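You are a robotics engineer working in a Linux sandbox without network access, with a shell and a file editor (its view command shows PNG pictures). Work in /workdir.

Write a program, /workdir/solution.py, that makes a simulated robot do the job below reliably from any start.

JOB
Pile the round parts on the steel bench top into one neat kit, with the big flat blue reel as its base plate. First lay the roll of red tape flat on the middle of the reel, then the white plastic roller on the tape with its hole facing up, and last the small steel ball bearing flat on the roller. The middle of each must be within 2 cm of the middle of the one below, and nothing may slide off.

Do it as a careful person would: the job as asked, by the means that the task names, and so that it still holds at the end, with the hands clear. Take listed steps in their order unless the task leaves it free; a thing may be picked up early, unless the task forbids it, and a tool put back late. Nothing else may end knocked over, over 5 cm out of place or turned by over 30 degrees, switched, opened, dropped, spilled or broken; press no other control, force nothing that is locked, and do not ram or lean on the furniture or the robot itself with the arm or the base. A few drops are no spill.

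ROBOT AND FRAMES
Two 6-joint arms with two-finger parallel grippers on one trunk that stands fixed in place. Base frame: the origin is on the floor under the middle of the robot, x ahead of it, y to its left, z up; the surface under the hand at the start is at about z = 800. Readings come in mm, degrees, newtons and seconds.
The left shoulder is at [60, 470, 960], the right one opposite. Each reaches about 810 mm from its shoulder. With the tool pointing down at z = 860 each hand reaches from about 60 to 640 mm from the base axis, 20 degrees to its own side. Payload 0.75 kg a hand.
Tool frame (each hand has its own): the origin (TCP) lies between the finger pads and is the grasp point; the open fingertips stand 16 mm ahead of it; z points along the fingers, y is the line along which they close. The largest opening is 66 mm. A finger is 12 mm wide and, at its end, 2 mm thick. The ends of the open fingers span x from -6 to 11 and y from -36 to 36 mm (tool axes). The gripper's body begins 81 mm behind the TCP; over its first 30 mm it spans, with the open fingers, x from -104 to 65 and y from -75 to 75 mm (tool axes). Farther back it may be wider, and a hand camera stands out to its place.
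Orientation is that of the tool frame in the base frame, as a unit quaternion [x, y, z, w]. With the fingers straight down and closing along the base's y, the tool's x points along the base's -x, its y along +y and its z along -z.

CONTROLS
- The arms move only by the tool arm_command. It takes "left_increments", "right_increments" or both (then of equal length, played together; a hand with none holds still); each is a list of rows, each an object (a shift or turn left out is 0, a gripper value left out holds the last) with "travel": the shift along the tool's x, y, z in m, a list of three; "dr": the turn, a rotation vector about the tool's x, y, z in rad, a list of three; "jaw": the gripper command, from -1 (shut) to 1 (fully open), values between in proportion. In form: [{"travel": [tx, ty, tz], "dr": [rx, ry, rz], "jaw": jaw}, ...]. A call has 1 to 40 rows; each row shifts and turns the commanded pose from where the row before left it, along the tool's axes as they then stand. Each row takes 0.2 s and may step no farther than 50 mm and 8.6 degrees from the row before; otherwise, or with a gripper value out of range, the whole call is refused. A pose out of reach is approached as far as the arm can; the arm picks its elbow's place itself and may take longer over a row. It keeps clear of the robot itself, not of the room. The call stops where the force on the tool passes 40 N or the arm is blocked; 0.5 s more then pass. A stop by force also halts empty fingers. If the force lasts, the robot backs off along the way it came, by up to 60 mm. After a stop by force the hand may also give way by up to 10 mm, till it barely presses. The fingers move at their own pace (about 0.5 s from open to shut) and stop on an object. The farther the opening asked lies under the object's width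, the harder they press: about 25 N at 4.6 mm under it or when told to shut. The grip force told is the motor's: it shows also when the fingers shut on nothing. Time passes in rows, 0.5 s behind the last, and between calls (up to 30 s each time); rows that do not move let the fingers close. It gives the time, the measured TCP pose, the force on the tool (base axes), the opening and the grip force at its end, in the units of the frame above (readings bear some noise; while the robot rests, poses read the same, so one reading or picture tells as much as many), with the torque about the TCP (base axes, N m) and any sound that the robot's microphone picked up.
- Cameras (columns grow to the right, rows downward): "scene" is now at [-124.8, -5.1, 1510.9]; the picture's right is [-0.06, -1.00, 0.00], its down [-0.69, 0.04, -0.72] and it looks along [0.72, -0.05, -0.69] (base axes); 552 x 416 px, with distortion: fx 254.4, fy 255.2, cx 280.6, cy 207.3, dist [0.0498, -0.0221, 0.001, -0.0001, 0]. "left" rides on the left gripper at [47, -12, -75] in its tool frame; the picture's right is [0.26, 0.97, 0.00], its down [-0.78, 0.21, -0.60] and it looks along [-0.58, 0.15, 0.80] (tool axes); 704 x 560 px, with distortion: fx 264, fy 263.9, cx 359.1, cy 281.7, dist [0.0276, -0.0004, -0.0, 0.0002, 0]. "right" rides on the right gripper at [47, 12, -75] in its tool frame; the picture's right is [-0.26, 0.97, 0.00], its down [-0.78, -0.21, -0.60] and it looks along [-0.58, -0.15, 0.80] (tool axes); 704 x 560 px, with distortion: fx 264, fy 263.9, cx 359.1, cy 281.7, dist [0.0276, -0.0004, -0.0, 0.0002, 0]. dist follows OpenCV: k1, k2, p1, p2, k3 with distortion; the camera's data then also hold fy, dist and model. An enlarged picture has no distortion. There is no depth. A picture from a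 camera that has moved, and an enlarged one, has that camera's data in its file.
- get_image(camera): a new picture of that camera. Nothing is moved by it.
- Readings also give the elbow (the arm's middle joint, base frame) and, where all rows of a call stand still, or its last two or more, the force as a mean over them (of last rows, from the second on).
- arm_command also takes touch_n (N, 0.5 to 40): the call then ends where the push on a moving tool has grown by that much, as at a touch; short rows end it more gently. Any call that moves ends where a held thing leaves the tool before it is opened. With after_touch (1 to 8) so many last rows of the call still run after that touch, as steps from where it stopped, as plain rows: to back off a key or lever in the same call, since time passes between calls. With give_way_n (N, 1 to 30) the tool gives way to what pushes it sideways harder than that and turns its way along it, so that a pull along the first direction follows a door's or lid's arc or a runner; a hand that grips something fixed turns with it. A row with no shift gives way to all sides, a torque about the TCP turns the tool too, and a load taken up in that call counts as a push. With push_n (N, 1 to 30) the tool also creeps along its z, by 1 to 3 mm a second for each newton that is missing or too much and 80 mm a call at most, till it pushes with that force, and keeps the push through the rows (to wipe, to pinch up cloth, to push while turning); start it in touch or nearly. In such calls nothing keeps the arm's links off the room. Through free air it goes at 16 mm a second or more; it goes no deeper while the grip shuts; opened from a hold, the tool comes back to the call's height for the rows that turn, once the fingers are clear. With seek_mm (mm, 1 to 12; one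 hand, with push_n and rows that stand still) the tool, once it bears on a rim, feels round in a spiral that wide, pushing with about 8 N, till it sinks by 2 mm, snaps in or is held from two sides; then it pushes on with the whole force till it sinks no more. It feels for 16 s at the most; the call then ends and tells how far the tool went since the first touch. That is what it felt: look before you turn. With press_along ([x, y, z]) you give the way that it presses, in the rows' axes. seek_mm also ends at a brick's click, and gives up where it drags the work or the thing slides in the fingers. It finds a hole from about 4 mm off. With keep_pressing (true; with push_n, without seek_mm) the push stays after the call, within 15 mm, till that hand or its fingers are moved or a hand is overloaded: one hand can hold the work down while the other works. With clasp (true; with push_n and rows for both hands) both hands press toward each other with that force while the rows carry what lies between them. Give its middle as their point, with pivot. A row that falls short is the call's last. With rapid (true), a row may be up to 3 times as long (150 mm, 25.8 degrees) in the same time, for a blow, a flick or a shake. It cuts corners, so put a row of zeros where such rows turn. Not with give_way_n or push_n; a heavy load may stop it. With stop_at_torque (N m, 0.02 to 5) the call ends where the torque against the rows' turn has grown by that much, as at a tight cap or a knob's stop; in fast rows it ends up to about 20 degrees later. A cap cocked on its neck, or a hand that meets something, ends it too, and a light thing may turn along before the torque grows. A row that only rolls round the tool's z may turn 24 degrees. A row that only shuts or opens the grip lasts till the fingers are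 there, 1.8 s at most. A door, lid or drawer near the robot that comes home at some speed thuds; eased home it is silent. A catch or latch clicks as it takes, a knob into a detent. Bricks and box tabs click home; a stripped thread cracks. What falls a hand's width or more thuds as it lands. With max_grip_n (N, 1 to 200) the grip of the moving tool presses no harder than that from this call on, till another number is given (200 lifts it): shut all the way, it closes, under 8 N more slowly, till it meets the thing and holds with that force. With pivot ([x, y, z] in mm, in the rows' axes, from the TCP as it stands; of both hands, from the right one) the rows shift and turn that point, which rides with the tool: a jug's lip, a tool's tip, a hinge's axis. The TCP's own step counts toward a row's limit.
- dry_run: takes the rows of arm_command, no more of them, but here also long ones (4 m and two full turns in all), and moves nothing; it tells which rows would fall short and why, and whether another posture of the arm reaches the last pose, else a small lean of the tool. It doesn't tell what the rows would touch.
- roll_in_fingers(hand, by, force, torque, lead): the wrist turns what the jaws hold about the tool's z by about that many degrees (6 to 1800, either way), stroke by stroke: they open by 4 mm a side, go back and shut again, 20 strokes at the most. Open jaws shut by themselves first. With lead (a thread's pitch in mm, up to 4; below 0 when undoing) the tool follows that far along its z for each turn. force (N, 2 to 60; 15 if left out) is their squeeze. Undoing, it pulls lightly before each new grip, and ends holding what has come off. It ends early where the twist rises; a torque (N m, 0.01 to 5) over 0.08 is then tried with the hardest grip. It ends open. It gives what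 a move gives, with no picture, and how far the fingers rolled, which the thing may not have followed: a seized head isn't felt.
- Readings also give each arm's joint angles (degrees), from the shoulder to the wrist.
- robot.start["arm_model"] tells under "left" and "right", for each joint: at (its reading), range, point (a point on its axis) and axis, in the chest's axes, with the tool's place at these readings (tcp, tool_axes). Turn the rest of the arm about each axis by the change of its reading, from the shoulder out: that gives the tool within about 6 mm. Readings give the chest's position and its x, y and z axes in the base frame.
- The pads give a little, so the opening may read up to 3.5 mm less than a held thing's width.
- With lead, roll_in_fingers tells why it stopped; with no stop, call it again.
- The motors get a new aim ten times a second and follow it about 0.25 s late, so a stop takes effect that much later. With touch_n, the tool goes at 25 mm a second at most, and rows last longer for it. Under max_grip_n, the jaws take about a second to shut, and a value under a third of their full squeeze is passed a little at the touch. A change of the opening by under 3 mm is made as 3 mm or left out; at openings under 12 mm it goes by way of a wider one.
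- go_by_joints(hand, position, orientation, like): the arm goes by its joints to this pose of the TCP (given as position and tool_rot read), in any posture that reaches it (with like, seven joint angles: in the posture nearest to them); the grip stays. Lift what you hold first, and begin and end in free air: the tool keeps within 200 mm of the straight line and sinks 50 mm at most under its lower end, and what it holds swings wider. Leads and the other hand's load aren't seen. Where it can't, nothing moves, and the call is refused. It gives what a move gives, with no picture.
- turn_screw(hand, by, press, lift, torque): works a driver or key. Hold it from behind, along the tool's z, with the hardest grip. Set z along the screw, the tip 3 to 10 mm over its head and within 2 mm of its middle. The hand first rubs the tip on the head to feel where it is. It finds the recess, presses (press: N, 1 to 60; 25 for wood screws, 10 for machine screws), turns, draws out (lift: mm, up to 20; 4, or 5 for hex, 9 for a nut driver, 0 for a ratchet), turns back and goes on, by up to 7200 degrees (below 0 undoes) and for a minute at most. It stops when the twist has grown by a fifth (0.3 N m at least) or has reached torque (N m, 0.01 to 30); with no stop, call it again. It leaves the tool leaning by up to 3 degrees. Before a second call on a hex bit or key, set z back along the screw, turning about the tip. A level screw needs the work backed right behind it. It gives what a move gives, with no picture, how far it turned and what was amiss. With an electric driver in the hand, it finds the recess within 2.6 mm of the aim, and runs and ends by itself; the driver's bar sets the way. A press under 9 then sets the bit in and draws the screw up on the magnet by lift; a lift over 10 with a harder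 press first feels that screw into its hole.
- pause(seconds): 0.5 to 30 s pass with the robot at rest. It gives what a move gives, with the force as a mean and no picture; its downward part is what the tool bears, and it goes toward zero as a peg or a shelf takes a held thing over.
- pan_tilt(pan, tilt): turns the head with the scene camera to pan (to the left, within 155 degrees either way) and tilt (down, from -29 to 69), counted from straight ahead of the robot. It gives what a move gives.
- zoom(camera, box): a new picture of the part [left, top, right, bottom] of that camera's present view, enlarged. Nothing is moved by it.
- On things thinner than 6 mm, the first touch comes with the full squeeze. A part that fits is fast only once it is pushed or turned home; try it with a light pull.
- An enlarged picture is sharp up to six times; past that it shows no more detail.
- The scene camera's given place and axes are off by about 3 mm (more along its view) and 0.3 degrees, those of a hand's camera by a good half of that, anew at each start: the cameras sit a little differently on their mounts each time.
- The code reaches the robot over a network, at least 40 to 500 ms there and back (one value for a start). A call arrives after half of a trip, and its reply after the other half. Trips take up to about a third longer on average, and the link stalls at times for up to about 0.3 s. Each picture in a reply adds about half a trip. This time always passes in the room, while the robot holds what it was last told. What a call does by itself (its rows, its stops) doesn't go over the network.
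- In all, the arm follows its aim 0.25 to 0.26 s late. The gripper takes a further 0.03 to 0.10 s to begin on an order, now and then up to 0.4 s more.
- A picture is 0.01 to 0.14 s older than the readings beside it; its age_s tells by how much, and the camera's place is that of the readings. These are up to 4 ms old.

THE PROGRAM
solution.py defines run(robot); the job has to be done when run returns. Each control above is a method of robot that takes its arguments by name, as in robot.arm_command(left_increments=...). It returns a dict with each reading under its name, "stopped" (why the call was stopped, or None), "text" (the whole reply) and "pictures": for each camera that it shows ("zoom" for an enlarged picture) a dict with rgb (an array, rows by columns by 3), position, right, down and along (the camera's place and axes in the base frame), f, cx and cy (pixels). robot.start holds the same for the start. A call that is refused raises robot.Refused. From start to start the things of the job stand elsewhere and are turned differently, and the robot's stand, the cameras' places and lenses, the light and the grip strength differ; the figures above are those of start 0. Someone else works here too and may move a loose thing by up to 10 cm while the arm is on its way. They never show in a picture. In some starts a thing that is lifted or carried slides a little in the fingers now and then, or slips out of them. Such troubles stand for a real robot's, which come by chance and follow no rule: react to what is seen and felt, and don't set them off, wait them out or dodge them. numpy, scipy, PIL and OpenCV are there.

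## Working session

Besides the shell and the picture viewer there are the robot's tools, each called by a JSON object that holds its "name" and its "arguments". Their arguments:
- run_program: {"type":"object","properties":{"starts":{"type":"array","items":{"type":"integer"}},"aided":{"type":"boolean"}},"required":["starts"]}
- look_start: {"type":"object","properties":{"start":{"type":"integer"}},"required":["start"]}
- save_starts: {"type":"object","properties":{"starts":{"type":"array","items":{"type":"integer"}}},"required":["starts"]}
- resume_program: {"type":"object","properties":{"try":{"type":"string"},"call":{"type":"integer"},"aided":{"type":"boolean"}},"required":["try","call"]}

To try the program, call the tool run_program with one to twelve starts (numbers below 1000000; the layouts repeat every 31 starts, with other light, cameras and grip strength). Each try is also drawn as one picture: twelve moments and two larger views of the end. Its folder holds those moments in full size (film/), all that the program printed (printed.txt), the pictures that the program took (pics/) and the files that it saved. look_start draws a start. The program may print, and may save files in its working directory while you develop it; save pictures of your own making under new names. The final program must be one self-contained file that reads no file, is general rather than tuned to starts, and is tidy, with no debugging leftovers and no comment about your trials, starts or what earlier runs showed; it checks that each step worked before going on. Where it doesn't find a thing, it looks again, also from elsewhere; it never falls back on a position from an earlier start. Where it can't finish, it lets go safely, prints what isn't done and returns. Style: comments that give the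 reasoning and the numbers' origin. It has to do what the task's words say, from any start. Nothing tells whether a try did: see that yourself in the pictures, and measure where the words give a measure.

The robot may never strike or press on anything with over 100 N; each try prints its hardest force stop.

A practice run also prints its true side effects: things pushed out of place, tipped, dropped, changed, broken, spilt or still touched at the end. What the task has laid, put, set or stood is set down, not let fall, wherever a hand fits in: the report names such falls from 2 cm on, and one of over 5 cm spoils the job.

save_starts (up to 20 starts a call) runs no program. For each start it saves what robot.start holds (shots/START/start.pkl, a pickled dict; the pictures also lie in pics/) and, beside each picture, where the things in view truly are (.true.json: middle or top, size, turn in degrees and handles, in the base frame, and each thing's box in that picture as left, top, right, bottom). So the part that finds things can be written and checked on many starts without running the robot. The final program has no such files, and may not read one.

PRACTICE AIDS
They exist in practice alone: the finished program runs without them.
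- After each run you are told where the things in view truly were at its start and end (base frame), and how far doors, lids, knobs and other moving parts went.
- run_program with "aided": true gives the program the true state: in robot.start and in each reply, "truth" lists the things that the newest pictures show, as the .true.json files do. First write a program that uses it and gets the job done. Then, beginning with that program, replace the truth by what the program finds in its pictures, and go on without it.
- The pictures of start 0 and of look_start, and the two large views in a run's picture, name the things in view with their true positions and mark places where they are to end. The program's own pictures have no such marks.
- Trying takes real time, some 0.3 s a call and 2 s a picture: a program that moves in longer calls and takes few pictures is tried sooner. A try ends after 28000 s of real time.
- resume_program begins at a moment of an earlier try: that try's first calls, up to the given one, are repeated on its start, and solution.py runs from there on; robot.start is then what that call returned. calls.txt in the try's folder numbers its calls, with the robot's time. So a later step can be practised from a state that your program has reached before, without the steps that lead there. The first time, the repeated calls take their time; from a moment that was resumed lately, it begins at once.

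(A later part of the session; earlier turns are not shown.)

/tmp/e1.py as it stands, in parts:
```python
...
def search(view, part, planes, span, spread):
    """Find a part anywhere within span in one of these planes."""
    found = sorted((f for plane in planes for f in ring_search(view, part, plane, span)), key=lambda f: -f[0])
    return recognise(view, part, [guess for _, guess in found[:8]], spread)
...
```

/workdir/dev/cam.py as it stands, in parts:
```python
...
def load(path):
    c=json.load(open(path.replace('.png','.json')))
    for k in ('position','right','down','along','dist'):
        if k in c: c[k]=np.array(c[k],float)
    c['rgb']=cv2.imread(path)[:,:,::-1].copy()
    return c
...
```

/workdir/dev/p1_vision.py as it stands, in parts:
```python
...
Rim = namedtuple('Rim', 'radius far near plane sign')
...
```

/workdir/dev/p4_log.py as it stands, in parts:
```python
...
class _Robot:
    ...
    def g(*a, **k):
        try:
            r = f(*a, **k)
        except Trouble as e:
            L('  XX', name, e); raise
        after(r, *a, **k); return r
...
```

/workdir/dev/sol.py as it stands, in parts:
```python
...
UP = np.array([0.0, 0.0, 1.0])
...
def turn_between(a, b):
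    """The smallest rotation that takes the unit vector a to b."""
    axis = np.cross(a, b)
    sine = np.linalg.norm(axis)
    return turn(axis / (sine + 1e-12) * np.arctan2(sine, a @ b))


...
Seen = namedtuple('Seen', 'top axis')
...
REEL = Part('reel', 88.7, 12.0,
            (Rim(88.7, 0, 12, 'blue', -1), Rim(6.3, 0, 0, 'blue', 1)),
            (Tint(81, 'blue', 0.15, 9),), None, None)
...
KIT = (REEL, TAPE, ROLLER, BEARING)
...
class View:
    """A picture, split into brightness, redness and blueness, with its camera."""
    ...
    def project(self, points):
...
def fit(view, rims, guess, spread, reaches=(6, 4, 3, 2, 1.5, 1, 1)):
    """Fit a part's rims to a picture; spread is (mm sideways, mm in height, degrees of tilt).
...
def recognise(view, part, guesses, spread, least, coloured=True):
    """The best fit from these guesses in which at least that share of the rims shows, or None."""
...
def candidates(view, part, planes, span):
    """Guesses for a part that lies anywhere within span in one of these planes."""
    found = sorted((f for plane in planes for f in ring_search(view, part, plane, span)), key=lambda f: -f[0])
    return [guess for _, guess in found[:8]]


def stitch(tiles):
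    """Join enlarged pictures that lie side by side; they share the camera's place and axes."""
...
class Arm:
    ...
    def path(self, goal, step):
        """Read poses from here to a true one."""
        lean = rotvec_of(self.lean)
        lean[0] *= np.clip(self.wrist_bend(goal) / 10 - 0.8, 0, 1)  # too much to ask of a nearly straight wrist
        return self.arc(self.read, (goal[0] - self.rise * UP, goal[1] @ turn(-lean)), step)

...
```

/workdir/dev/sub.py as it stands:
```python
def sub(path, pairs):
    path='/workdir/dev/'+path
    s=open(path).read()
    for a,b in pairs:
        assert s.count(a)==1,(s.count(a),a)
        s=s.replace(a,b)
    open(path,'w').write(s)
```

```bash
cd /workdir; sed -n '1,48p' runs/011_start5/log.txt | grep -v " rec .* 0.66" | cut -c1-170; echo; grep -v " go \[" runs/011_start0/log.txt | grep -v "rec " | cut -c1-170 | sed -n '14,60p'
```

```text
[7 t5] BENCH reel [425.3 -90.2 812. ] on None; tape [ 427.2 -345.4  819. ] on None; roller [360.8 101.2 830. ] on None; bearing [ 381.3 -253.2  812. ] on None; front 312.
[7 t5] PLAN right tape cost 0.0 tilt 22 yaws 0 0 reel [425.3 -90.2 812. ]
[8 t9]    r go [ 344. -374.  960.] err [-2.5  0.1 -3.7] ang [ 0.   0.8 -0.2] F [ 0. -1.  8.] q [129.  -0.  53.] bias [0. 0. 0. 0. 0.] w 65.9
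[9 t10]    r go [ 394. -357.  940.] err [-2.7 -0.4 -4.1] ang [ 0.1  0.9 -0.2] F [-14.   0.  -2.] q [127.   0.  40.] bias [0.  0.2 0.2 0.  0.1] w 65.9
[10 t12]    r go [ 394. -357.  871.] err [ 1.3  0.  -0.4] ang [ 0.2  0.4 -0.3] F [ 3. -1.  8.] q [133.   0.  26.] bias [ 0.1  0.4 -0.1  0.   0.4] w 65.9
[11 t12]      rec tape 0.5 shares [100.  79. 100.] [ 425.7 -344.1  821.8] 1.8deg
[11 t12]   locate tape [ 424.3 -343.5  819. ] d [-3.   1.9] tcp-top [-31.4  -2.5  49.8] lean [-1.1  1.4  0.5] rise -2.1 cam [-0.2 -0.2 -0.7]
[12 t14]    r go [ 402. -351.  849.] err [-0.7  0.3 -1.7] ang [-0.1 -0.1  0.2] F [3. 1. 8.] q [134.  -5.  18.] bias [0.  0.5 0.1 0.1 0.1] w 65.9
[13 t14]      rec tape 0.45 shares [100.  92. 100.] [ 424.  -342.4  819.1] 0.2deg
[13 t14]   locate tape [ 424.  -342.5  819. ] d [-0.2  1. ] tcp-top [-24.7  -0.7  26.5] lean [-1.   1.5  0.4] rise -2.2 cam [-0.1 -0.4 -0.6]
[14 t16]    r go [ 410. -347.  830.] err [-1.2  0.6  0.4] ang [ 0.2 -0.2 -0.2] F [-12.   1.   5.] q [133.  -4.  15.] bias [ 0.   0.4  0.3 -0.1 -0. ] w 65.9
[15 t16]      rec tape 0.45 shares [100. 100.  99.] [ 423.5 -342.5  819.1] 0.1deg
[15 t16]   locate tape [ 423.5 -342.5  819. ] d [-0.5 -0. ] tcp-top [-15.6   0.5   8.6] lean [-0.9  1.4  0.4] rise -2.3 cam [ 0.4 -0.2 -0.9]
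[16 t17]    r go [ 424. -342.  825.] err [-0.7  0.2 -0.2] ang [ 0.1 -0.1 -0.3] F [-13.   0.   4.] q [130.  -4.  15.] bias [-0.   0.3  0.4  0.1 -0.2] w 65.9
[17 t19]   jaw -1 61.0 [ 423.5 -342.9  824.3]
[18 t20]    r go [ 423. -343.  848.] err [-1.2  0.6 -2.7] ang [ 0.2  0.5 -0.2] F [ -1.   0. -12.] q [129.  -2.  20.] bias [-0.   0.5  0.4 -0.1 -0.2] w 61.0
[19 t24]    r go [ 472. -136.  862.] err [-0.8  0.8  2. ] ang [ 0.2 -0.1  0.1] F [-18.  -1.  -0.] q [92. -1. 37.] bias [-0.1  0.3  0.6 -0.3 -0.2] w 61.0
[20 t24]      rec tape 0.45 shares [100.  92. 100.] [ 471.5 -135.5  858.6] 0.2deg
[20 t24]   in_hand [ 0.9 -0.3  3.2] [-37.   0. -93.] d [-0.  -0.6  0.4] 0.2deg 
[20 t24]      rec reel 0.5 shares [45.  7.] [426.8 -88.6 807.9] 1.5deg
[20 t24]   locate reel [427.9 -89.5 812. ] d [2.6 0.7] tcp-top [ -3.  -63.   55.8] lean [ 0.5  1.1 -0.2] rise 3.5 cam [ 0.4 -0.2 -0.9]
[21 t27]    r go [427. -90. 855.] err [ 1.2 -1.7  0.1] ang [ 0.  -0.2 -0.1] F [ 5. -0.  5.] q [93.  2. 35.] bias [ 0.1  0.4  0.5 -0.4 -0.2] w 61.0
[22 t27]      rec tape 0.45 shares [100. 100. 100.] [429.5 -89.4 855.2] 0.3deg
[22 t27]   in_hand [0.9 0.3 3.2] [-37.   0. -93.] d [-0.   0.6 -0.1] 0.1deg 
[23 t29]    r go [428. -90. 843.] err [ 0.1 -0.6  1.6] ang [-0.2 -0.   0.4] F [ 4. -2.  6.] q [94.  1. 34.] bias [ 0.1  0.3  0.5 -0.4 -0.1] w 61.0
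[29 t35]   jaw 1 65.9 [429.1 -89.4 835.8]
[29 t35]   set_down: off goal [1.2 0.6 5. ]
[30 t36]   jaw 1 65.9 [429.1 -89.4 835.8]
[31 t38]    r go [ 409. -111.  876.] err [-0.4  1.3 -2.2] ang [0.  0.1 0. ] F [18.  0. -7.] q [100.   1.  34.] bias [-0.   0.4  0.5 -0.4 -0.3] w 65.9
[32 t40]    r go [ 407. -111.  937.] err [-0.6 -0.4  1.1] ang [0.1 0.3 0.1] F [ -0.   0. -10.] q [95.  1. 45.] bias [-0.   0.4  0.4 -0.4  0.1] w 65.9
[33 t42]    r go [ 269. -255.  957.] err [ 0.7 -0.9 -0.7] ang [-0.4 -0.   0.3] F [15. -1. -1.] q [130.   0.  51.] bias [-0.   0.4  0.4 -0.4  0.1] w 65.9
[38 t44] BENCH reel [425.2 -90.2 812. ] on None; tape [432.8 -90.9 831. ] on reel; roller [360.9 101.3 830. ] on None; bearing [ 381.3 -253.1  812. ] on None; front 312.0
[38 t44] PLAN right roller cost 10.9 tilt 38 yaws -25 -12 tape [432.8 -90.9 831. ]
[39 t52]    r go [ 193. -201.  957.] err [ 0.5 -0.7 -1.5] ang [-0.2 -0.  -0. ] F [-1. -2.  6.] q [130.   0.  51.] bias [-0.   0.4  0.4 -0.4  0.1] w 65.9
[40 t55]    r go [332.  79. 937.] err [-0.5 -1.5  0.6] ang [-0.5 -0.1  0.4] F [-21.  -3.  -2.] q [ 74. -30.  42.] bias [ 0.   0.2  0.6 -0.1 -0.2] w 65.9
[41 t56]    r go [332.  79. 884.] err [ 0.8 -0.1  0.2] ang [-0.4 -0.2  0.3] F [4. 0. 6.] q [ 77. -35.  36.] bias [ 0.   0.3  0.7  0.2 -0.4] w 65.9
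[42 t56]      rec roller 0.5 shares [100.  98.  99.  90.] [353.7 106.8 835.3] 0.9deg
[42 t56]   locate roller [352.9 107.2 830. ] d [-7.9  5.9] tcp-top [-33.3   5.9  52.1] lean [-0.2  1.6  0.3] rise -1.7 cam [-0.1 -0.1 -0.9]
[43 t58]    r go [333.  92. 865.] err [-0.4  0.   0.9] ang [ 0.   0.  -0.4] F [-20.  -3.   4.] q [ 74. -36.  36.] bias [-0.   0.2  0.6  0.2 -0. ] w 65.9
[44 t58]      rec roller 0.45 shares [100.  78.  97.  93.] [353.1 106.9 829.6] 0.1deg

[42 t69]   locate tape [372.4 -89.  819. ] d [0.4 1.9] tcp-top [-26.3  -1.4  26.7] lean [-1.3  3.1  1.2] rise -4.3 cam [0. 0. 0.]
[44 t71]   locate tape [372.6 -89.  819. ] d [0.2 0.1] tcp-top [-18.2  -0.3   7.7] lean [-1.3  3.   1.2] rise -4.2 cam [0. 0. 0.]
[46 t75]   jaw -1 60.5 [372.  -86.  825.7]
[49 t81]   in_hand [-0.4 -0.3  3.2] [-67.   1. -74.] d [ 0.1  0.6 -0.6] 0.5deg 
[49 t81]   locate reel [585.6  40.2 812. ] d [-9.3 -4.5] tcp-top [  2.3 -55.5  48.4] lean [-1.6  3.4  1.4] rise -4.8 cam [0. 0. 0.]
[51 t84]   in_hand [-0.8 -0.2  2.9] [-67.   1. -74.] d [-0.4  0.1 -0.3] 0.0deg 
[59 t95]   jaw 1 66.1 [585.5  42.6 837.1]
[59 t95]   set_down: off goal [ 1.7  0.6 -0.3]
[60 t96]   jaw 1 66.1 [585.5  42.6 837.1]
[68 t105] BENCH reel [594.1  45.2 812. ] on None; tape [593.6  45.8 831. ] on reel; roller [457.9 244.2 830. ] on None; bearing [ 334.6 -166.3  812. ] on None; front 312.
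[68 t105] PLAN left roller cost 7.3 tilt 42 yaws 60 0 tape [593.6  45.8 831. ]
[72 t120]   locate roller [449.9 228.8 830. ] d [ -7.9 -15.4] tcp-top [-17.7 -17.2  66.1] lean [-3.9 -1.4  3.8] rise 5.4 cam [-3.1  0.6  2. ]
[74 t123]   locate roller [449.2 228.7 830. ] d [-0.8 -0.1] tcp-top [-12.2 -21.8  32. ] lean [-3.8 -1.5  3.7] rise 4.4 cam [-3.6  0.6  1.9]
[76 t126]   locate roller [448.4 228.7 830. ] d [-0.7  0. ] tcp-top [ -7.2 -13.8   3.5] lean [-3.8 -1.9  3.7] rise 5.1 cam [-3.4  0.3  2.3]
[78 t130]   jaw -1 58.8 [447.6 227.5 821.5]
[81 t136]   in_hand [-3.7  0.  -1.2] [-67.  -0. -74.] d [-0.5 -0.6  0.4] 0.1deg 
[81 t136]   locate tape [595.8  35.5 831. ] d [  2.3 -10.3] tcp-top [-12.2  72.   45.3] lean [-1.6  3.1  1.4] rise -5.5 cam [-3.4  0.3  2.3]
[83 t139]   in_hand [-3.7  0.  -1.1] [-67.  -1. -74.] d [0.  0.  0.1] 0.1deg 
[91 t150]   jaw 1 66.1 [594.7  35.9 863.1]
[91 t150]   set_down: off goal [ 0.4 -0.8 -0.2]
[92 t151]   jaw 1 66.1 [594.7  35.9 863.1]
[100 t160] BENCH reel [594.2  45.2 812. ] on None; tape [593.7  45.7 831. ] on reel; roller [600.4  42.7 861. ] on tape; bearing [ 334.6 -166.3  812. ] on None; front 312
[100 t160] PLAN left bearing cost 4.5 tilt 46 yaws 0 0 roller [600.4  42.7 861. ]
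[104 t175]   locate bearing [ 331.6 -174.9  812. ] d [-3.  -8.7] tcp-top [-46.3   5.3  52.6] lean [-1.6  3.   1.5] rise -3.8 cam [-3.4  0.3  2.3]
[106 t178]   locate bearing [ 330.5 -174.7  812. ] d [-1.1  0.2] tcp-top [-29.5  -0.2  24.8] lean [-1.6  3.3  1.5] rise -3.8 cam [-3.4  0.3  2.3]
[108 t180]   locate bearing [ 330.6 -174.7  812. ] d [ 0.1 -0. ] tcp-top [-20.2  -0.1  13.4] lean [-1.6  3.1  1.5] rise -4.0 cam [-3.4  0.3  2.3]
[110 t184]   jaw -1 39.2 [ 328.7 -168.9  823.8]
[112 t189]    !! arm_command stopped in row 8 (left hand): the held thing left the tool; the commanded pose is now the measured one
[112 t189]   XX follow the left arm stopped in row 8 (left hand): the held thing left the tool; the commanded pose is now the measured one
[113 t190]   jaw 1 65.8 [ 412.  -124.3  853.4]
[121 t200] BENCH reel [594.2  45.2 812. ] on None; tape [593.7  45.8 831. ] on reel; roller [600.4  42.6 861. ] on tape; bearing [ 374.3 -145.   812. ] on None; front 312
[121 t200] PLAN left bearing cost 8.2 tilt 46 yaws 0 12 roller [600.4  42.6 861. ]
[125 t216]   locate bearing [ 372.2 -153.1  812. ] d [-2.2 -8.1] tcp-top [-47.3   6.   44.7] lean [-1.6  3.3  1.5] rise -3.7 cam [-3.4  0.3  2.3]
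[127 t219]   locate bearing [ 370.8 -153.   812. ] d [-1.4  0.1] tcp-top [-29.3   0.7  22. ] lean [-1.4  3.4  1.3] rise -4.1 cam [-3.4  0.3  2.3]
[129 t221]   locate bearing [ 369.6 -153.4  812. ] d [-1.2 -0.5] tcp-top [-21.2   1.   11.5] lean [-1.6  3.4  1.5] rise -4.5 cam [-3.4  0.3  2.3]
[131 t223]   locate bearing [ 370.3 -153.1  812. ] d [0.7 0.3] tcp-top [-20.6  -1.4  12.1] lean [-1.6  3.3  1.5] rise -4.1 cam [-3.4  0.3  2.3]
[133 t224]   locate bearing [ 370.1 -153.   812. ] d [-0.2  0.2] tcp-top [-20.5  -0.   11.5] lean [-1.5  3.3  1.4] rise -4.4 cam [-3.4  0.3  2.3]
[135 t228]   jaw -1 39.2 [ 368.3 -148.1  823.7]
[138 t235]   in_hand [-0.3 -0.   7.3] [-72.   1. -70.] d [-1.9  0.5 -1.5] 0.2deg 
[138 t235]   locate roller [590.7  29.9 861. ] d [ -9.7 -12.7] tcp-top [  7.8 -46.5  39.9] lean [-2.8  3.2  2.7] rise -6.5 cam [-3.4  0.3  2.3]
[140 t238]   in_hand [1.2 0.3 8.1] [-72.   1. -70.] d [1.5 0.3 0.8] 0.1deg 
[148 t249]   jaw 1 66.1 [586.6  31.8 884.6]
[148 t249]   set_down: off goal [ 0.4 -0.2 -1.4]
[149 t250]   jaw 1 66.1 [586.5  31.8 884.6]
[157 t259] BENCH reel [594.2  45.2 812. ] on None; tape [593.4  45.4 831. ] on reel; roller [598.6  41.4 861. ] on tape; bearing [598.8  41.1 873. ] on roller; front 312.
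```

```bash
cd /workdir; cat /tmp/ov.py; cat dev/cam.py; ls runs/011_start5/pics | head -30
```

```text
import sys,glob,time,pickle; sys.path.insert(0,'dev')
from sol import *
from cam import load
np.set_printoptions(precision=1,suppress=True,linewidth=200)
def overlay(f,part,seen,rings,size=560):
    pic=load(f); v=View(pic)
    fr=turn_between(UP,seen.axis)
    A=np.linspace(0,2*np.pi,48,endpoint=False); C=np.stack([np.cos(A),np.sin(A),0*A],1)@fr.T
    P=[v.project(seen.top+r*C-d*seen.axis) for r,d in rings]
    al=np.vstack(P); c=(al.min(0)+al.max(0))/2; h=(al.max(0)-al.min(0)).max()*0.6; k=size/2/h
    im=cv2.warpAffine(pic['rgb'][:,:,::-1],np.array([[k,0,size/2-k*c[0]],[0,k,size/2-k*c[1]]]),(size,size),flags=cv2.INTER_CUBIC)
    im=np.clip((im.astype(float)-np.percentile(im,2))*235/(np.percentile(im,99)-np.percentile(im,2)),0,255).astype(np.uint8)
    for p in P:
        for q in (p-c)*k+size/2: cv2.circle(im,tuple(np.int32(q)),1,(0,255,0),-1)
    cv2.putText(im,f[5:].replace('/pics',''),(4,14),0,0.5,(0,255,255),1)
    return im
if __name__=='__main__':
    out=[]
    for f,top in (('runs/010_start41/pics/067_left.png',[486,280,833]),('runs/010_start41/pics/069_left.png',[486,280,833]),('runs/010_start41/pics/103_right.png',[572,-8,845]),('runs/010_start41/pics/106_right.png',[572,-8,845]),('runs/005_start3/pics/069_left.png',[479,151,833]),('runs/010_start41/pics/079_left.png',[621,36,875])):
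        v=View(load(f)); s=search(v,ROLLER,[Seen(np.array(top,float)+dz*UP,UP) for dz in (0,-10,10,-20)],35,(15,10,12))
        print(f,s and (s.top,s.axis*57),s and fit(v,ROLLER.rims,s,(15,10,4))[1]*100)
        if s: out.append(overlay(f,ROLLER,s,[(7.7,0),(20.1,0),(29.8,3),(29.8,33)]))
    while len(out)<6: out.append(out[0]*0)
    cv2.imwrite('/tmp/m.png',np.vstack([np.hstack(out[:3]),np.hstack(out[3:])]))
import numpy as np, json, cv2, pickle
def load(path):
    c=json.load(open(path.replace('.png','.json')))
    for k in ('position','right','down','along','dist'):
        if k in c: c[k]=np.array(c[k],float)
    c['rgb']=cv2.imread(path)[:,:,::-1].copy()
    return c
def proj(c,P):
    R=np.array([c['right'],c['down'],c['along']])
    q=(np.asarray(P,float)-c['position'])@R.T
    x,y=q[...,0]/q[...,2],q[...,1]/q[...,2]
    if 'dist' in c:
        k1,k2,p1,p2,k3=c['dist']; r2=x*x+y*y; g=1+r2*(k1+r2*(k2+r2*k3))
        x,y=x*g+2*p1*x*y+p2*(r2+2*x*x), y*g+p1*(r2+2*y*y)+2*p2*x*y
    return np.stack([c['f']*x+c['cx'],c.get('fy',c['f'])*y+c['cy']],-1)
def top(c,x0,x1,y0,y1,z,res):
    X,Y=np.meshgrid(np.arange(x1,x0,-res),np.arange(y1,y0,-res),indexing='ij')
    uv=proj(c,np.stack([X,Y,np.full_like(X,z,float)],-1)).astype(np.float32)
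    return cv2.remap(c['rgb'],uv[...,0],uv[...,1],cv2.INTER_CUBIC)
def truth(i):
    th={}
    for c in ['scene','left','right']:
        for t in json.load(open(f'/workdir/shots/{i}/pics/000_{c}.true.json'))['things']: th.setdefault(t['name'],t)
    return th
000_left.json
000_left.png
000_right.json
000_right.png
000_scene.json
000_scene.png
004_scene.json
004_scene.png
005_zoom.json
005_zoom.png
006_zoom.json
006_zoom.png
007_zoom.json
007_zoom.png
012_right.json
012_right.png
014_right.json
014_right.png
017_right.json
017_right.png
023_right.json
023_right.png
025_right.json
025_right.png
041_scene.json
041_scene.png
042_zoom.json
042_zoom.png
043_zoom.json
043_zoom.png
```

```bash
cd /workdir; cat > dev/looks.py <<'EOF'
import sys,glob,pickle,re; sys.path.insert(0,'/workdir/dev')
from sol import *
import sol
from cam import load
np.set_printoptions(precision=1,suppress=True,linewidth=200)
PARTS={p.name:p for p in KIT}
def looks(d,kind=None,part=None):
    C=pickle.load(open(d+'/looks.pkl','rb'))
    hand=[f for f in sorted(glob.glob(d+'/pics/*_left.png')+glob.glob(d+'/pics/*_right.png')) if '/000_' not in f]
    for c in C:
        if c['kind']=='survey' or (kind and c['kind']!=kind) or (part and c['part']!=part): continue
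        f=hand[c['n']['hand']]
        v=View(load(f)); v.origin,v.axes=c['origin'],c['axes']; c['file']=f
        yield c,v
def surveys(d):
    z=sorted(glob.glob(d+'/pics/*_zoom.png')); g=[]
    for f in z:
        n=int(f.split('/')[-1][:3])
        if g and n==g[-1][-1][0]+1: g[-1].append((n,f))
        else: g.append([(n,f)])
    C=[c for c in pickle.load(open(d+'/looks.pkl','rb')) if c['kind']=='survey']
    for c,x in zip(C,g): yield c,stitch([load(f) for _,f in x]),x[0][1]
def overlay(f,v,seen,rings,size=480,text=''):
    pic=load(f)
    fr=turn_between(UP,seen.axis)
    A=np.linspace(0,2*np.pi,48,endpoint=False); C=np.stack([np.cos(A),np.sin(A),0*A],1)@fr.T
    P=[v.project(seen.top+r*C-d*seen.axis) for r,d in rings]
    al=np.clip(np.vstack(P),0,v.size); c=(al.min(0)+al.max(0))/2; h=(al.max(0)-al.min(0)).max()*0.6; k=size/2/h
    im=cv2.warpAffine(pic['rgb'][:,:,::-1],np.array([[k,0,size/2-k*c[0]],[0,k,size/2-k*c[1]]]),(size,size),flags=cv2.INTER_CUBIC)
    for p in P:
        for q in (p-c)*k+size/2: cv2.circle(im,tuple(np.int32(q)),1,(0,255,0),-1)
    cv2.putText(im,f[5:].replace('/pics','')+' '+text,(4,14),0,0.45,(0,255,255),1)
    return im
def sheet(out,path='/tmp/m.png',cols=3):
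    while len(out)%cols: out.append(out[0]*0)
    cv2.imwrite(path,np.vstack([np.hstack(out[i:i+cols]) for i in range(0,len(out),cols)]))
EOF
cat > /tmp/t5.py <<'EOF'
import sys; sys.path.insert(0,'dev')
from looks import *
out=[]
for d in sorted(glob.glob('runs/011_*')):
    for c,v in looks(d,'locate','reel'):
        top=np.array(c['known'])
        s=recognise(v,REEL,candidates(v,REEL,[Seen(top+dz*UP,UP) for dz in (0,-10,10)],35),(15,10,4),0.5)
        sh=fit(v,REEL.rims,s,(15,10,4),(1,))[1]*100
        print(c['file'],s.top,s.axis*57,sh)
        if len(out)<6 and d[-1] in '5801 4' : out.append(overlay(c['file'],v,s,[(88.7,0),(88.7,12),(6.3,0)]))
sheet(out)
EOF
python3 /tmp/t5.py
```

```text
runs/011_start0/pics/061_left.png [585.7  39.8 812.2] [-0.   0.5 57. ] [51.3 62.5]
runs/011_start1/pics/040_right.png [567.5 -63.2 810.9] [-0.4  0.1 57. ] [48.6 63.9]
runs/011_start10/pics/034_right.png [572.9  -8.4 810.6] [-0.4  1.9 57. ] [56.1 83.3]
runs/011_start11/pics/024_right.png [453.   -4.4 809.1] [-0.7  0.5 57. ] [55.3 95.8]
runs/011_start12/pics/025_right.png [ 492.8 -141.1  811.7] [-1.9  0.8 57. ] [43.6 97.2]
runs/011_start2/pics/024_right.png [ 397.3 -119.5  810.7] [-0.2 -0.2 57. ] [41.  98.6]
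runs/011_start4/pics/025_right.png [580.8  41.4 805.8] [-6.   0.6 56.7] [48.6  2.8]
runs/011_start4/pics/077_right.png [584.8 -16.  811.2] [-0.1 -0.3 57. ] [56.8 55.6]
runs/011_start5/pics/023_right.png [426.8 -88.6 807.9] [ 1.1 -1.  57. ] [44.7  6.9]
runs/011_start6/pics/092_left.png [613.3  75.  811.6] [-0.2 -0.  57. ] [51.4 56.9]
runs/011_start7/pics/025_right.png [377.2  -4.8 814.2] [-1.  -1.3 57. ] [41.  86.1]
runs/011_start8/pics/026_right.png [417.3 -68.  812.8] [ 0.1 -1.  57. ] [ 38.5 100. ]
runs/011_start9/pics/026_right.png [390.4 -15.7 813.9] [ 0.2 -0.8 57. ] [ 33.3 100. ]
```

View /tmp/m.png

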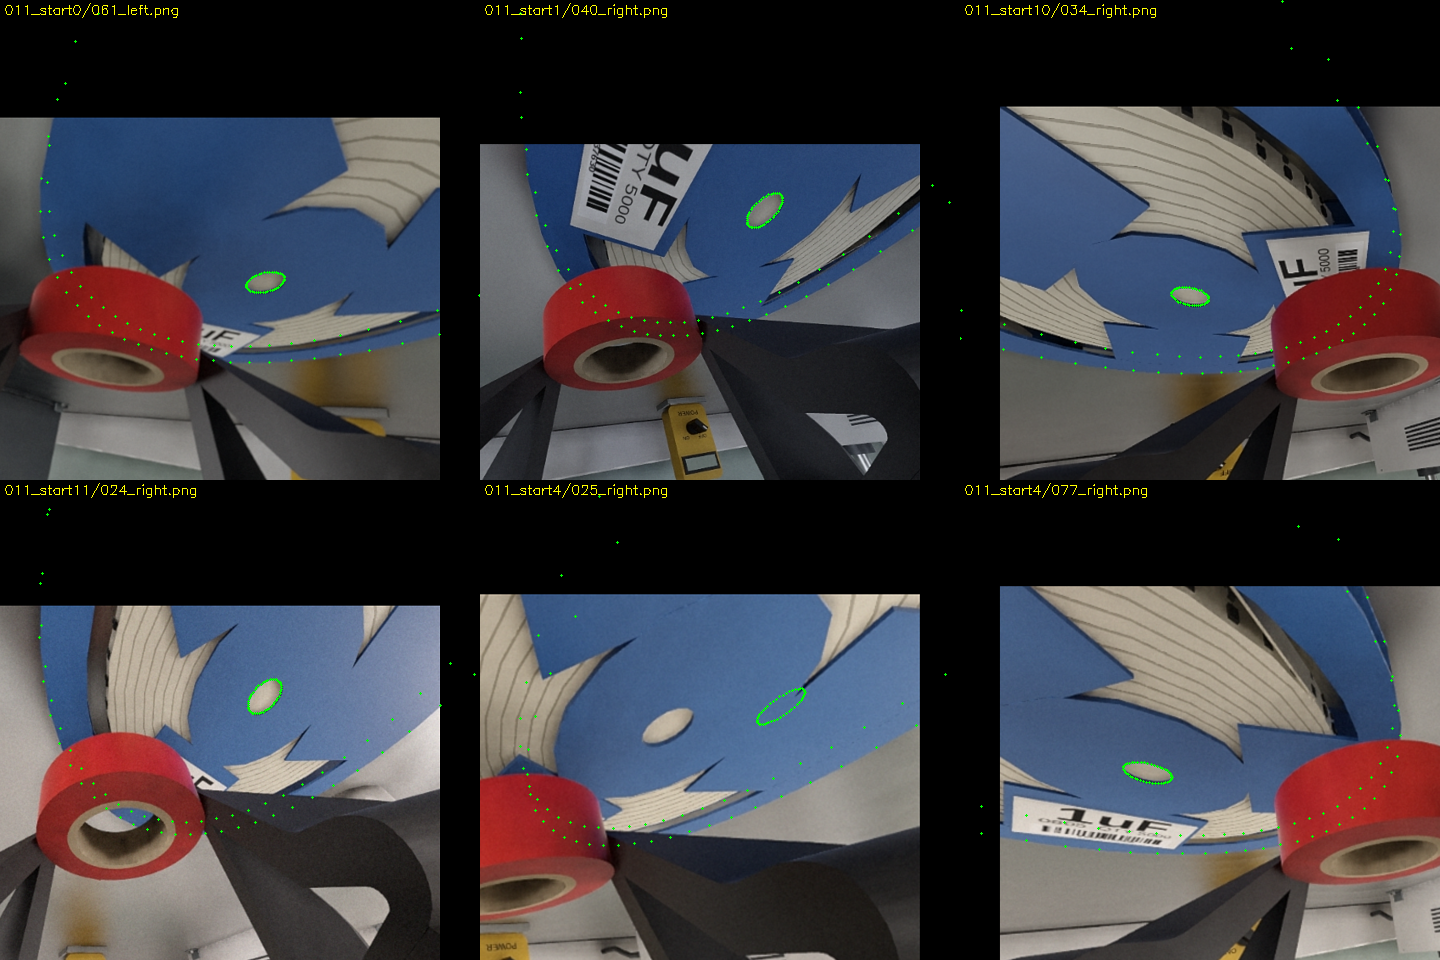

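```bash
cd /workdir; cat > /tmp/st.py <<'EOF'
import sys,re,glob,collections,numpy as np
S=collections.defaultdict(list)
for pat in sys.argv[1:]:
  for f in sorted(glob.glob(f'runs/{pat}*/log.txt')):
    L=open(f).read().split('\n')
    for i,l in enumerate(L):
        m=re.search(r'rec (\w+) ([\d.]+) (shares \[(.*?)\]|NONE)',l)
        if not m: continue
        mode='held' if 'in_hand' in L[i+1] else m[2]
        if m[4]:
            s=np.array(m[4].split(),float); S[m[1],mode].append((int(min(s[0],s.mean())),f.split('/')[1][4:]+l[:l.index(' ')]))
        else: S[m[1],mode].append((-1,f.split('/')[1][4:]+l[:l.index(' ')]))
for k in sorted(S):
    v=sorted(x for x in S[k] if x[0]>=0); print(k,len(v),'none',len(S[k])-len(v),'median',v[len(v)//2][0],' '.join(f'{a}:{b}' for a,b in v[:4]))
EOF
python3 /tmp/st.py 011
cat > /tmp/t6.py <<'EOF'
import sys; sys.path.insert(0,'dev')
from looks import *
D=[]
for d in sorted(glob.glob('runs/011_*')):
    for c,v in looks(d,'locate','reel'):
        top=np.array(c['known'])
        H=REEL._replace(radius=7,rims=REEL.rims[1:],tints=())
        g=candidates(v,H,[Seen(top+dz*UP,UP) for dz in (0,-10,10)],35)
        s=recognise(v,H._replace(rims=REEL.rims[::-1]),g,(15,10,4),0.3)
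        D.append((v,s)); print(c['file'],s.top,s.axis*57,100*fit(v,REEL.rims,s,(15,10,4),(1,))[1])
for r in (6.3,6.5,6.7):
  for far in (0,0.5,1,1.5,2):
    rims=(Rim(r,far,0,'blue',1),REEL.rims[0])
    R=[fit(v,rims,s,(15,10,4)) for v,s in D]
    print(r,far,(100*np.array([x[1][0] for x in R])).round(),np.mean([x[1] for x in R],0)*100)
EOF
python3 /tmp/t6.py
```

```text
('bearing', '0.45') 37 none 1 median 94 77:start0[129 77:start0[133 77:start6[206 79:start0[108
('bearing', '0.5') 17 none 1 median 94 89:start6[202 91:start0[125 92:start0[104 92:start1[89
('bearing', '0.66') 62 none 0 median 94 84:start8[84 87:start6[147 87:start6[20 87:start6[94
('bearing', 'held') 23 none 0 median 90 79:start6[211 80:start6[213 81:start0[138 81:start12[89
('reel', '0.5') 13 none 0 median 44 26:start4[20 26:start5[20 33:start9[22 38:start8[21
('reel', '0.66') 62 none 0 median 50 37:start5[72 39:start5[104 39:start7[83 39:start8[105
('roller', '0.45') 30 none 0 median 84 69:start6[102 71:start0[76 71:start4[88 71:start6[123
('roller', '0.5') 24 none 1 median 91 82:start6[119 83:start0[72 83:start4[84 84:start0[138
('roller', '0.66') 51 none 11 median 93 81:start2[39 82:start11[39 84:start2[7 87:start11[71
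('roller', 'held') 22 none 0 median 87 78:start4[93 82:start4[95 83:start0[81 83:start0[83
('tape', '0.45') 37 none 0 median 99 93:start0[44 94:start8[13 95:start10[15 95:start10[17
('tape', '0.5') 26 none 4 median 99 91:start1[66 93:start5[11 95:start8[11 96:start5[53
('tape', '0.66') 33 none 29 median 100 90:start10[7 94:start8[7 95:start5[7 99:start8[40
('tape', 'held') 28 none 0 median 95 86:start1[35 87:start0[20 87:start11[20 90:start12[20
runs/011_start0/pics/061_left.png [590.5  39.6 808.5] [-1.  -0.5 57. ] [ 41. 100.]
runs/011_start1/pics/040_right.png [567.5 -63.3 810.9] [-0.4  0.1 57. ] [48.6 63.9]
runs/011_start10/pics/034_right.png [572.9  -8.4 810.6] [-0.4  1.9 57. ] [56.1 83.3]
runs/011_start11/pics/024_right.png [453.   -4.4 809.1] [-0.7  0.5 57. ] [52.6 95.8]
runs/011_start12/pics/025_right.png [ 492.8 -141.1  811.7] [-1.9  0.8 57. ] [43.6 97.2]
runs/011_start2/pics/024_right.png [ 397.3 -119.5  810.7] [-0.2 -0.2 57. ] [41.  98.6]
runs/011_start4/pics/025_right.png [587.6 -12.3 818.8] [ 2.2  0.1 57. ] [17.5 97.2]
runs/011_start4/pics/077_right.png [584.8 -16.  811.2] [-0.1 -0.3 57. ] [54.1 55.6]
runs/011_start5/pics/023_right.png [421.9 -89.8 810.4] [-0.4  0.2 57. ] [ 39.5 100. ]
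runs/011_start6/pics/092_left.png [619.4  75.4 807.1] [-1.8 -0.3 57. ] [34.2 84.7]
runs/011_start7/pics/025_right.png [377.2  -4.8 814.2] [-1.  -1.3 57. ] [41.  86.1]
runs/011_start8/pics/026_right.png [417.3 -68.  812.9] [ 0. -1. 57.] [ 38.5 100. ]
runs/011_start9/pics/026_right.png [390.4 -15.7 813.8] [ 0.1 -0.9 57. ] [ 33.3 100. ]
6.3 0 [100.  64.  82.  96.  96.  99.  64.  56. 100.  82.  86. 100. 100.] [86.4 44.6]
6.3 0.5 [100. 100. 100. 100.  99. 100.  83.  78. 100.  99. 100.  75. 100.] [94.9 46.3]
6.3 1 [100.  96. 100.  85.  72.  83.  92.  97.  56. 100.  83.  54.  74.] [84.  46.1]
6.3 1.5 [71. 79. 60. 56. 56. 53. 61. 88. 54. 76. 94. 53. 54.] [65.7 46. ]
6.3 2 [54. 53. 54. 54. 54. 53. 54. 53. 53. 54. 89. 53. 54.] [56.3 44.6]
6.5 0 [ 94.  54.  58.  69.  72.  71. 100.  53.  90.  74.  69. 100.  82.] [76.  42.2]
6.5 0.5 [100.  62.  96.  96. 100.  97.  67.  57. 100.  99.  86. 100. 100.] [89.2 44.8]
6.5 1 [ 99. 100. 100. 100. 100. 100. 100.  94. 100. 100. 100.  97. 100.] [99.3 46.2]
6.5 1.5 [ 97. 100.  96.  99.  85.  90.  90.  94.  74.  97.  88.  61.  79.] [88.5 47.1]
6.5 2 [ 60.  65.  58.  60.  58.  57.  54.  56.  58.  60. 100.  58.  60.] [61.9 46.4]
6.7 0 [79. 46. 50. 51. 53. 51. 90. 46. 57. 61. 72. 68. 58.] [60.3 39.4]
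6.7 0.5 [100.  47.  65.  58.  61.  58.  90.  50.  72.  86.  74. 100.  68.] [71.6 40. ]
6.7 1 [100.  57.  92.  94.  89.  97.  64.  67.  94. 100.  88. 100.  96.] [87.5 44.2]
6.7 1.5 [ 99.  92.  93.  99.  93.  97.  92.  88.  96. 100.  93. 100.  97.] [95.2 44.3]
6.7 2 [75. 90. 67. 99. 86. 99. 76. 83. 81. 81. 93. 65. 90.] [83.4 46.9]
```

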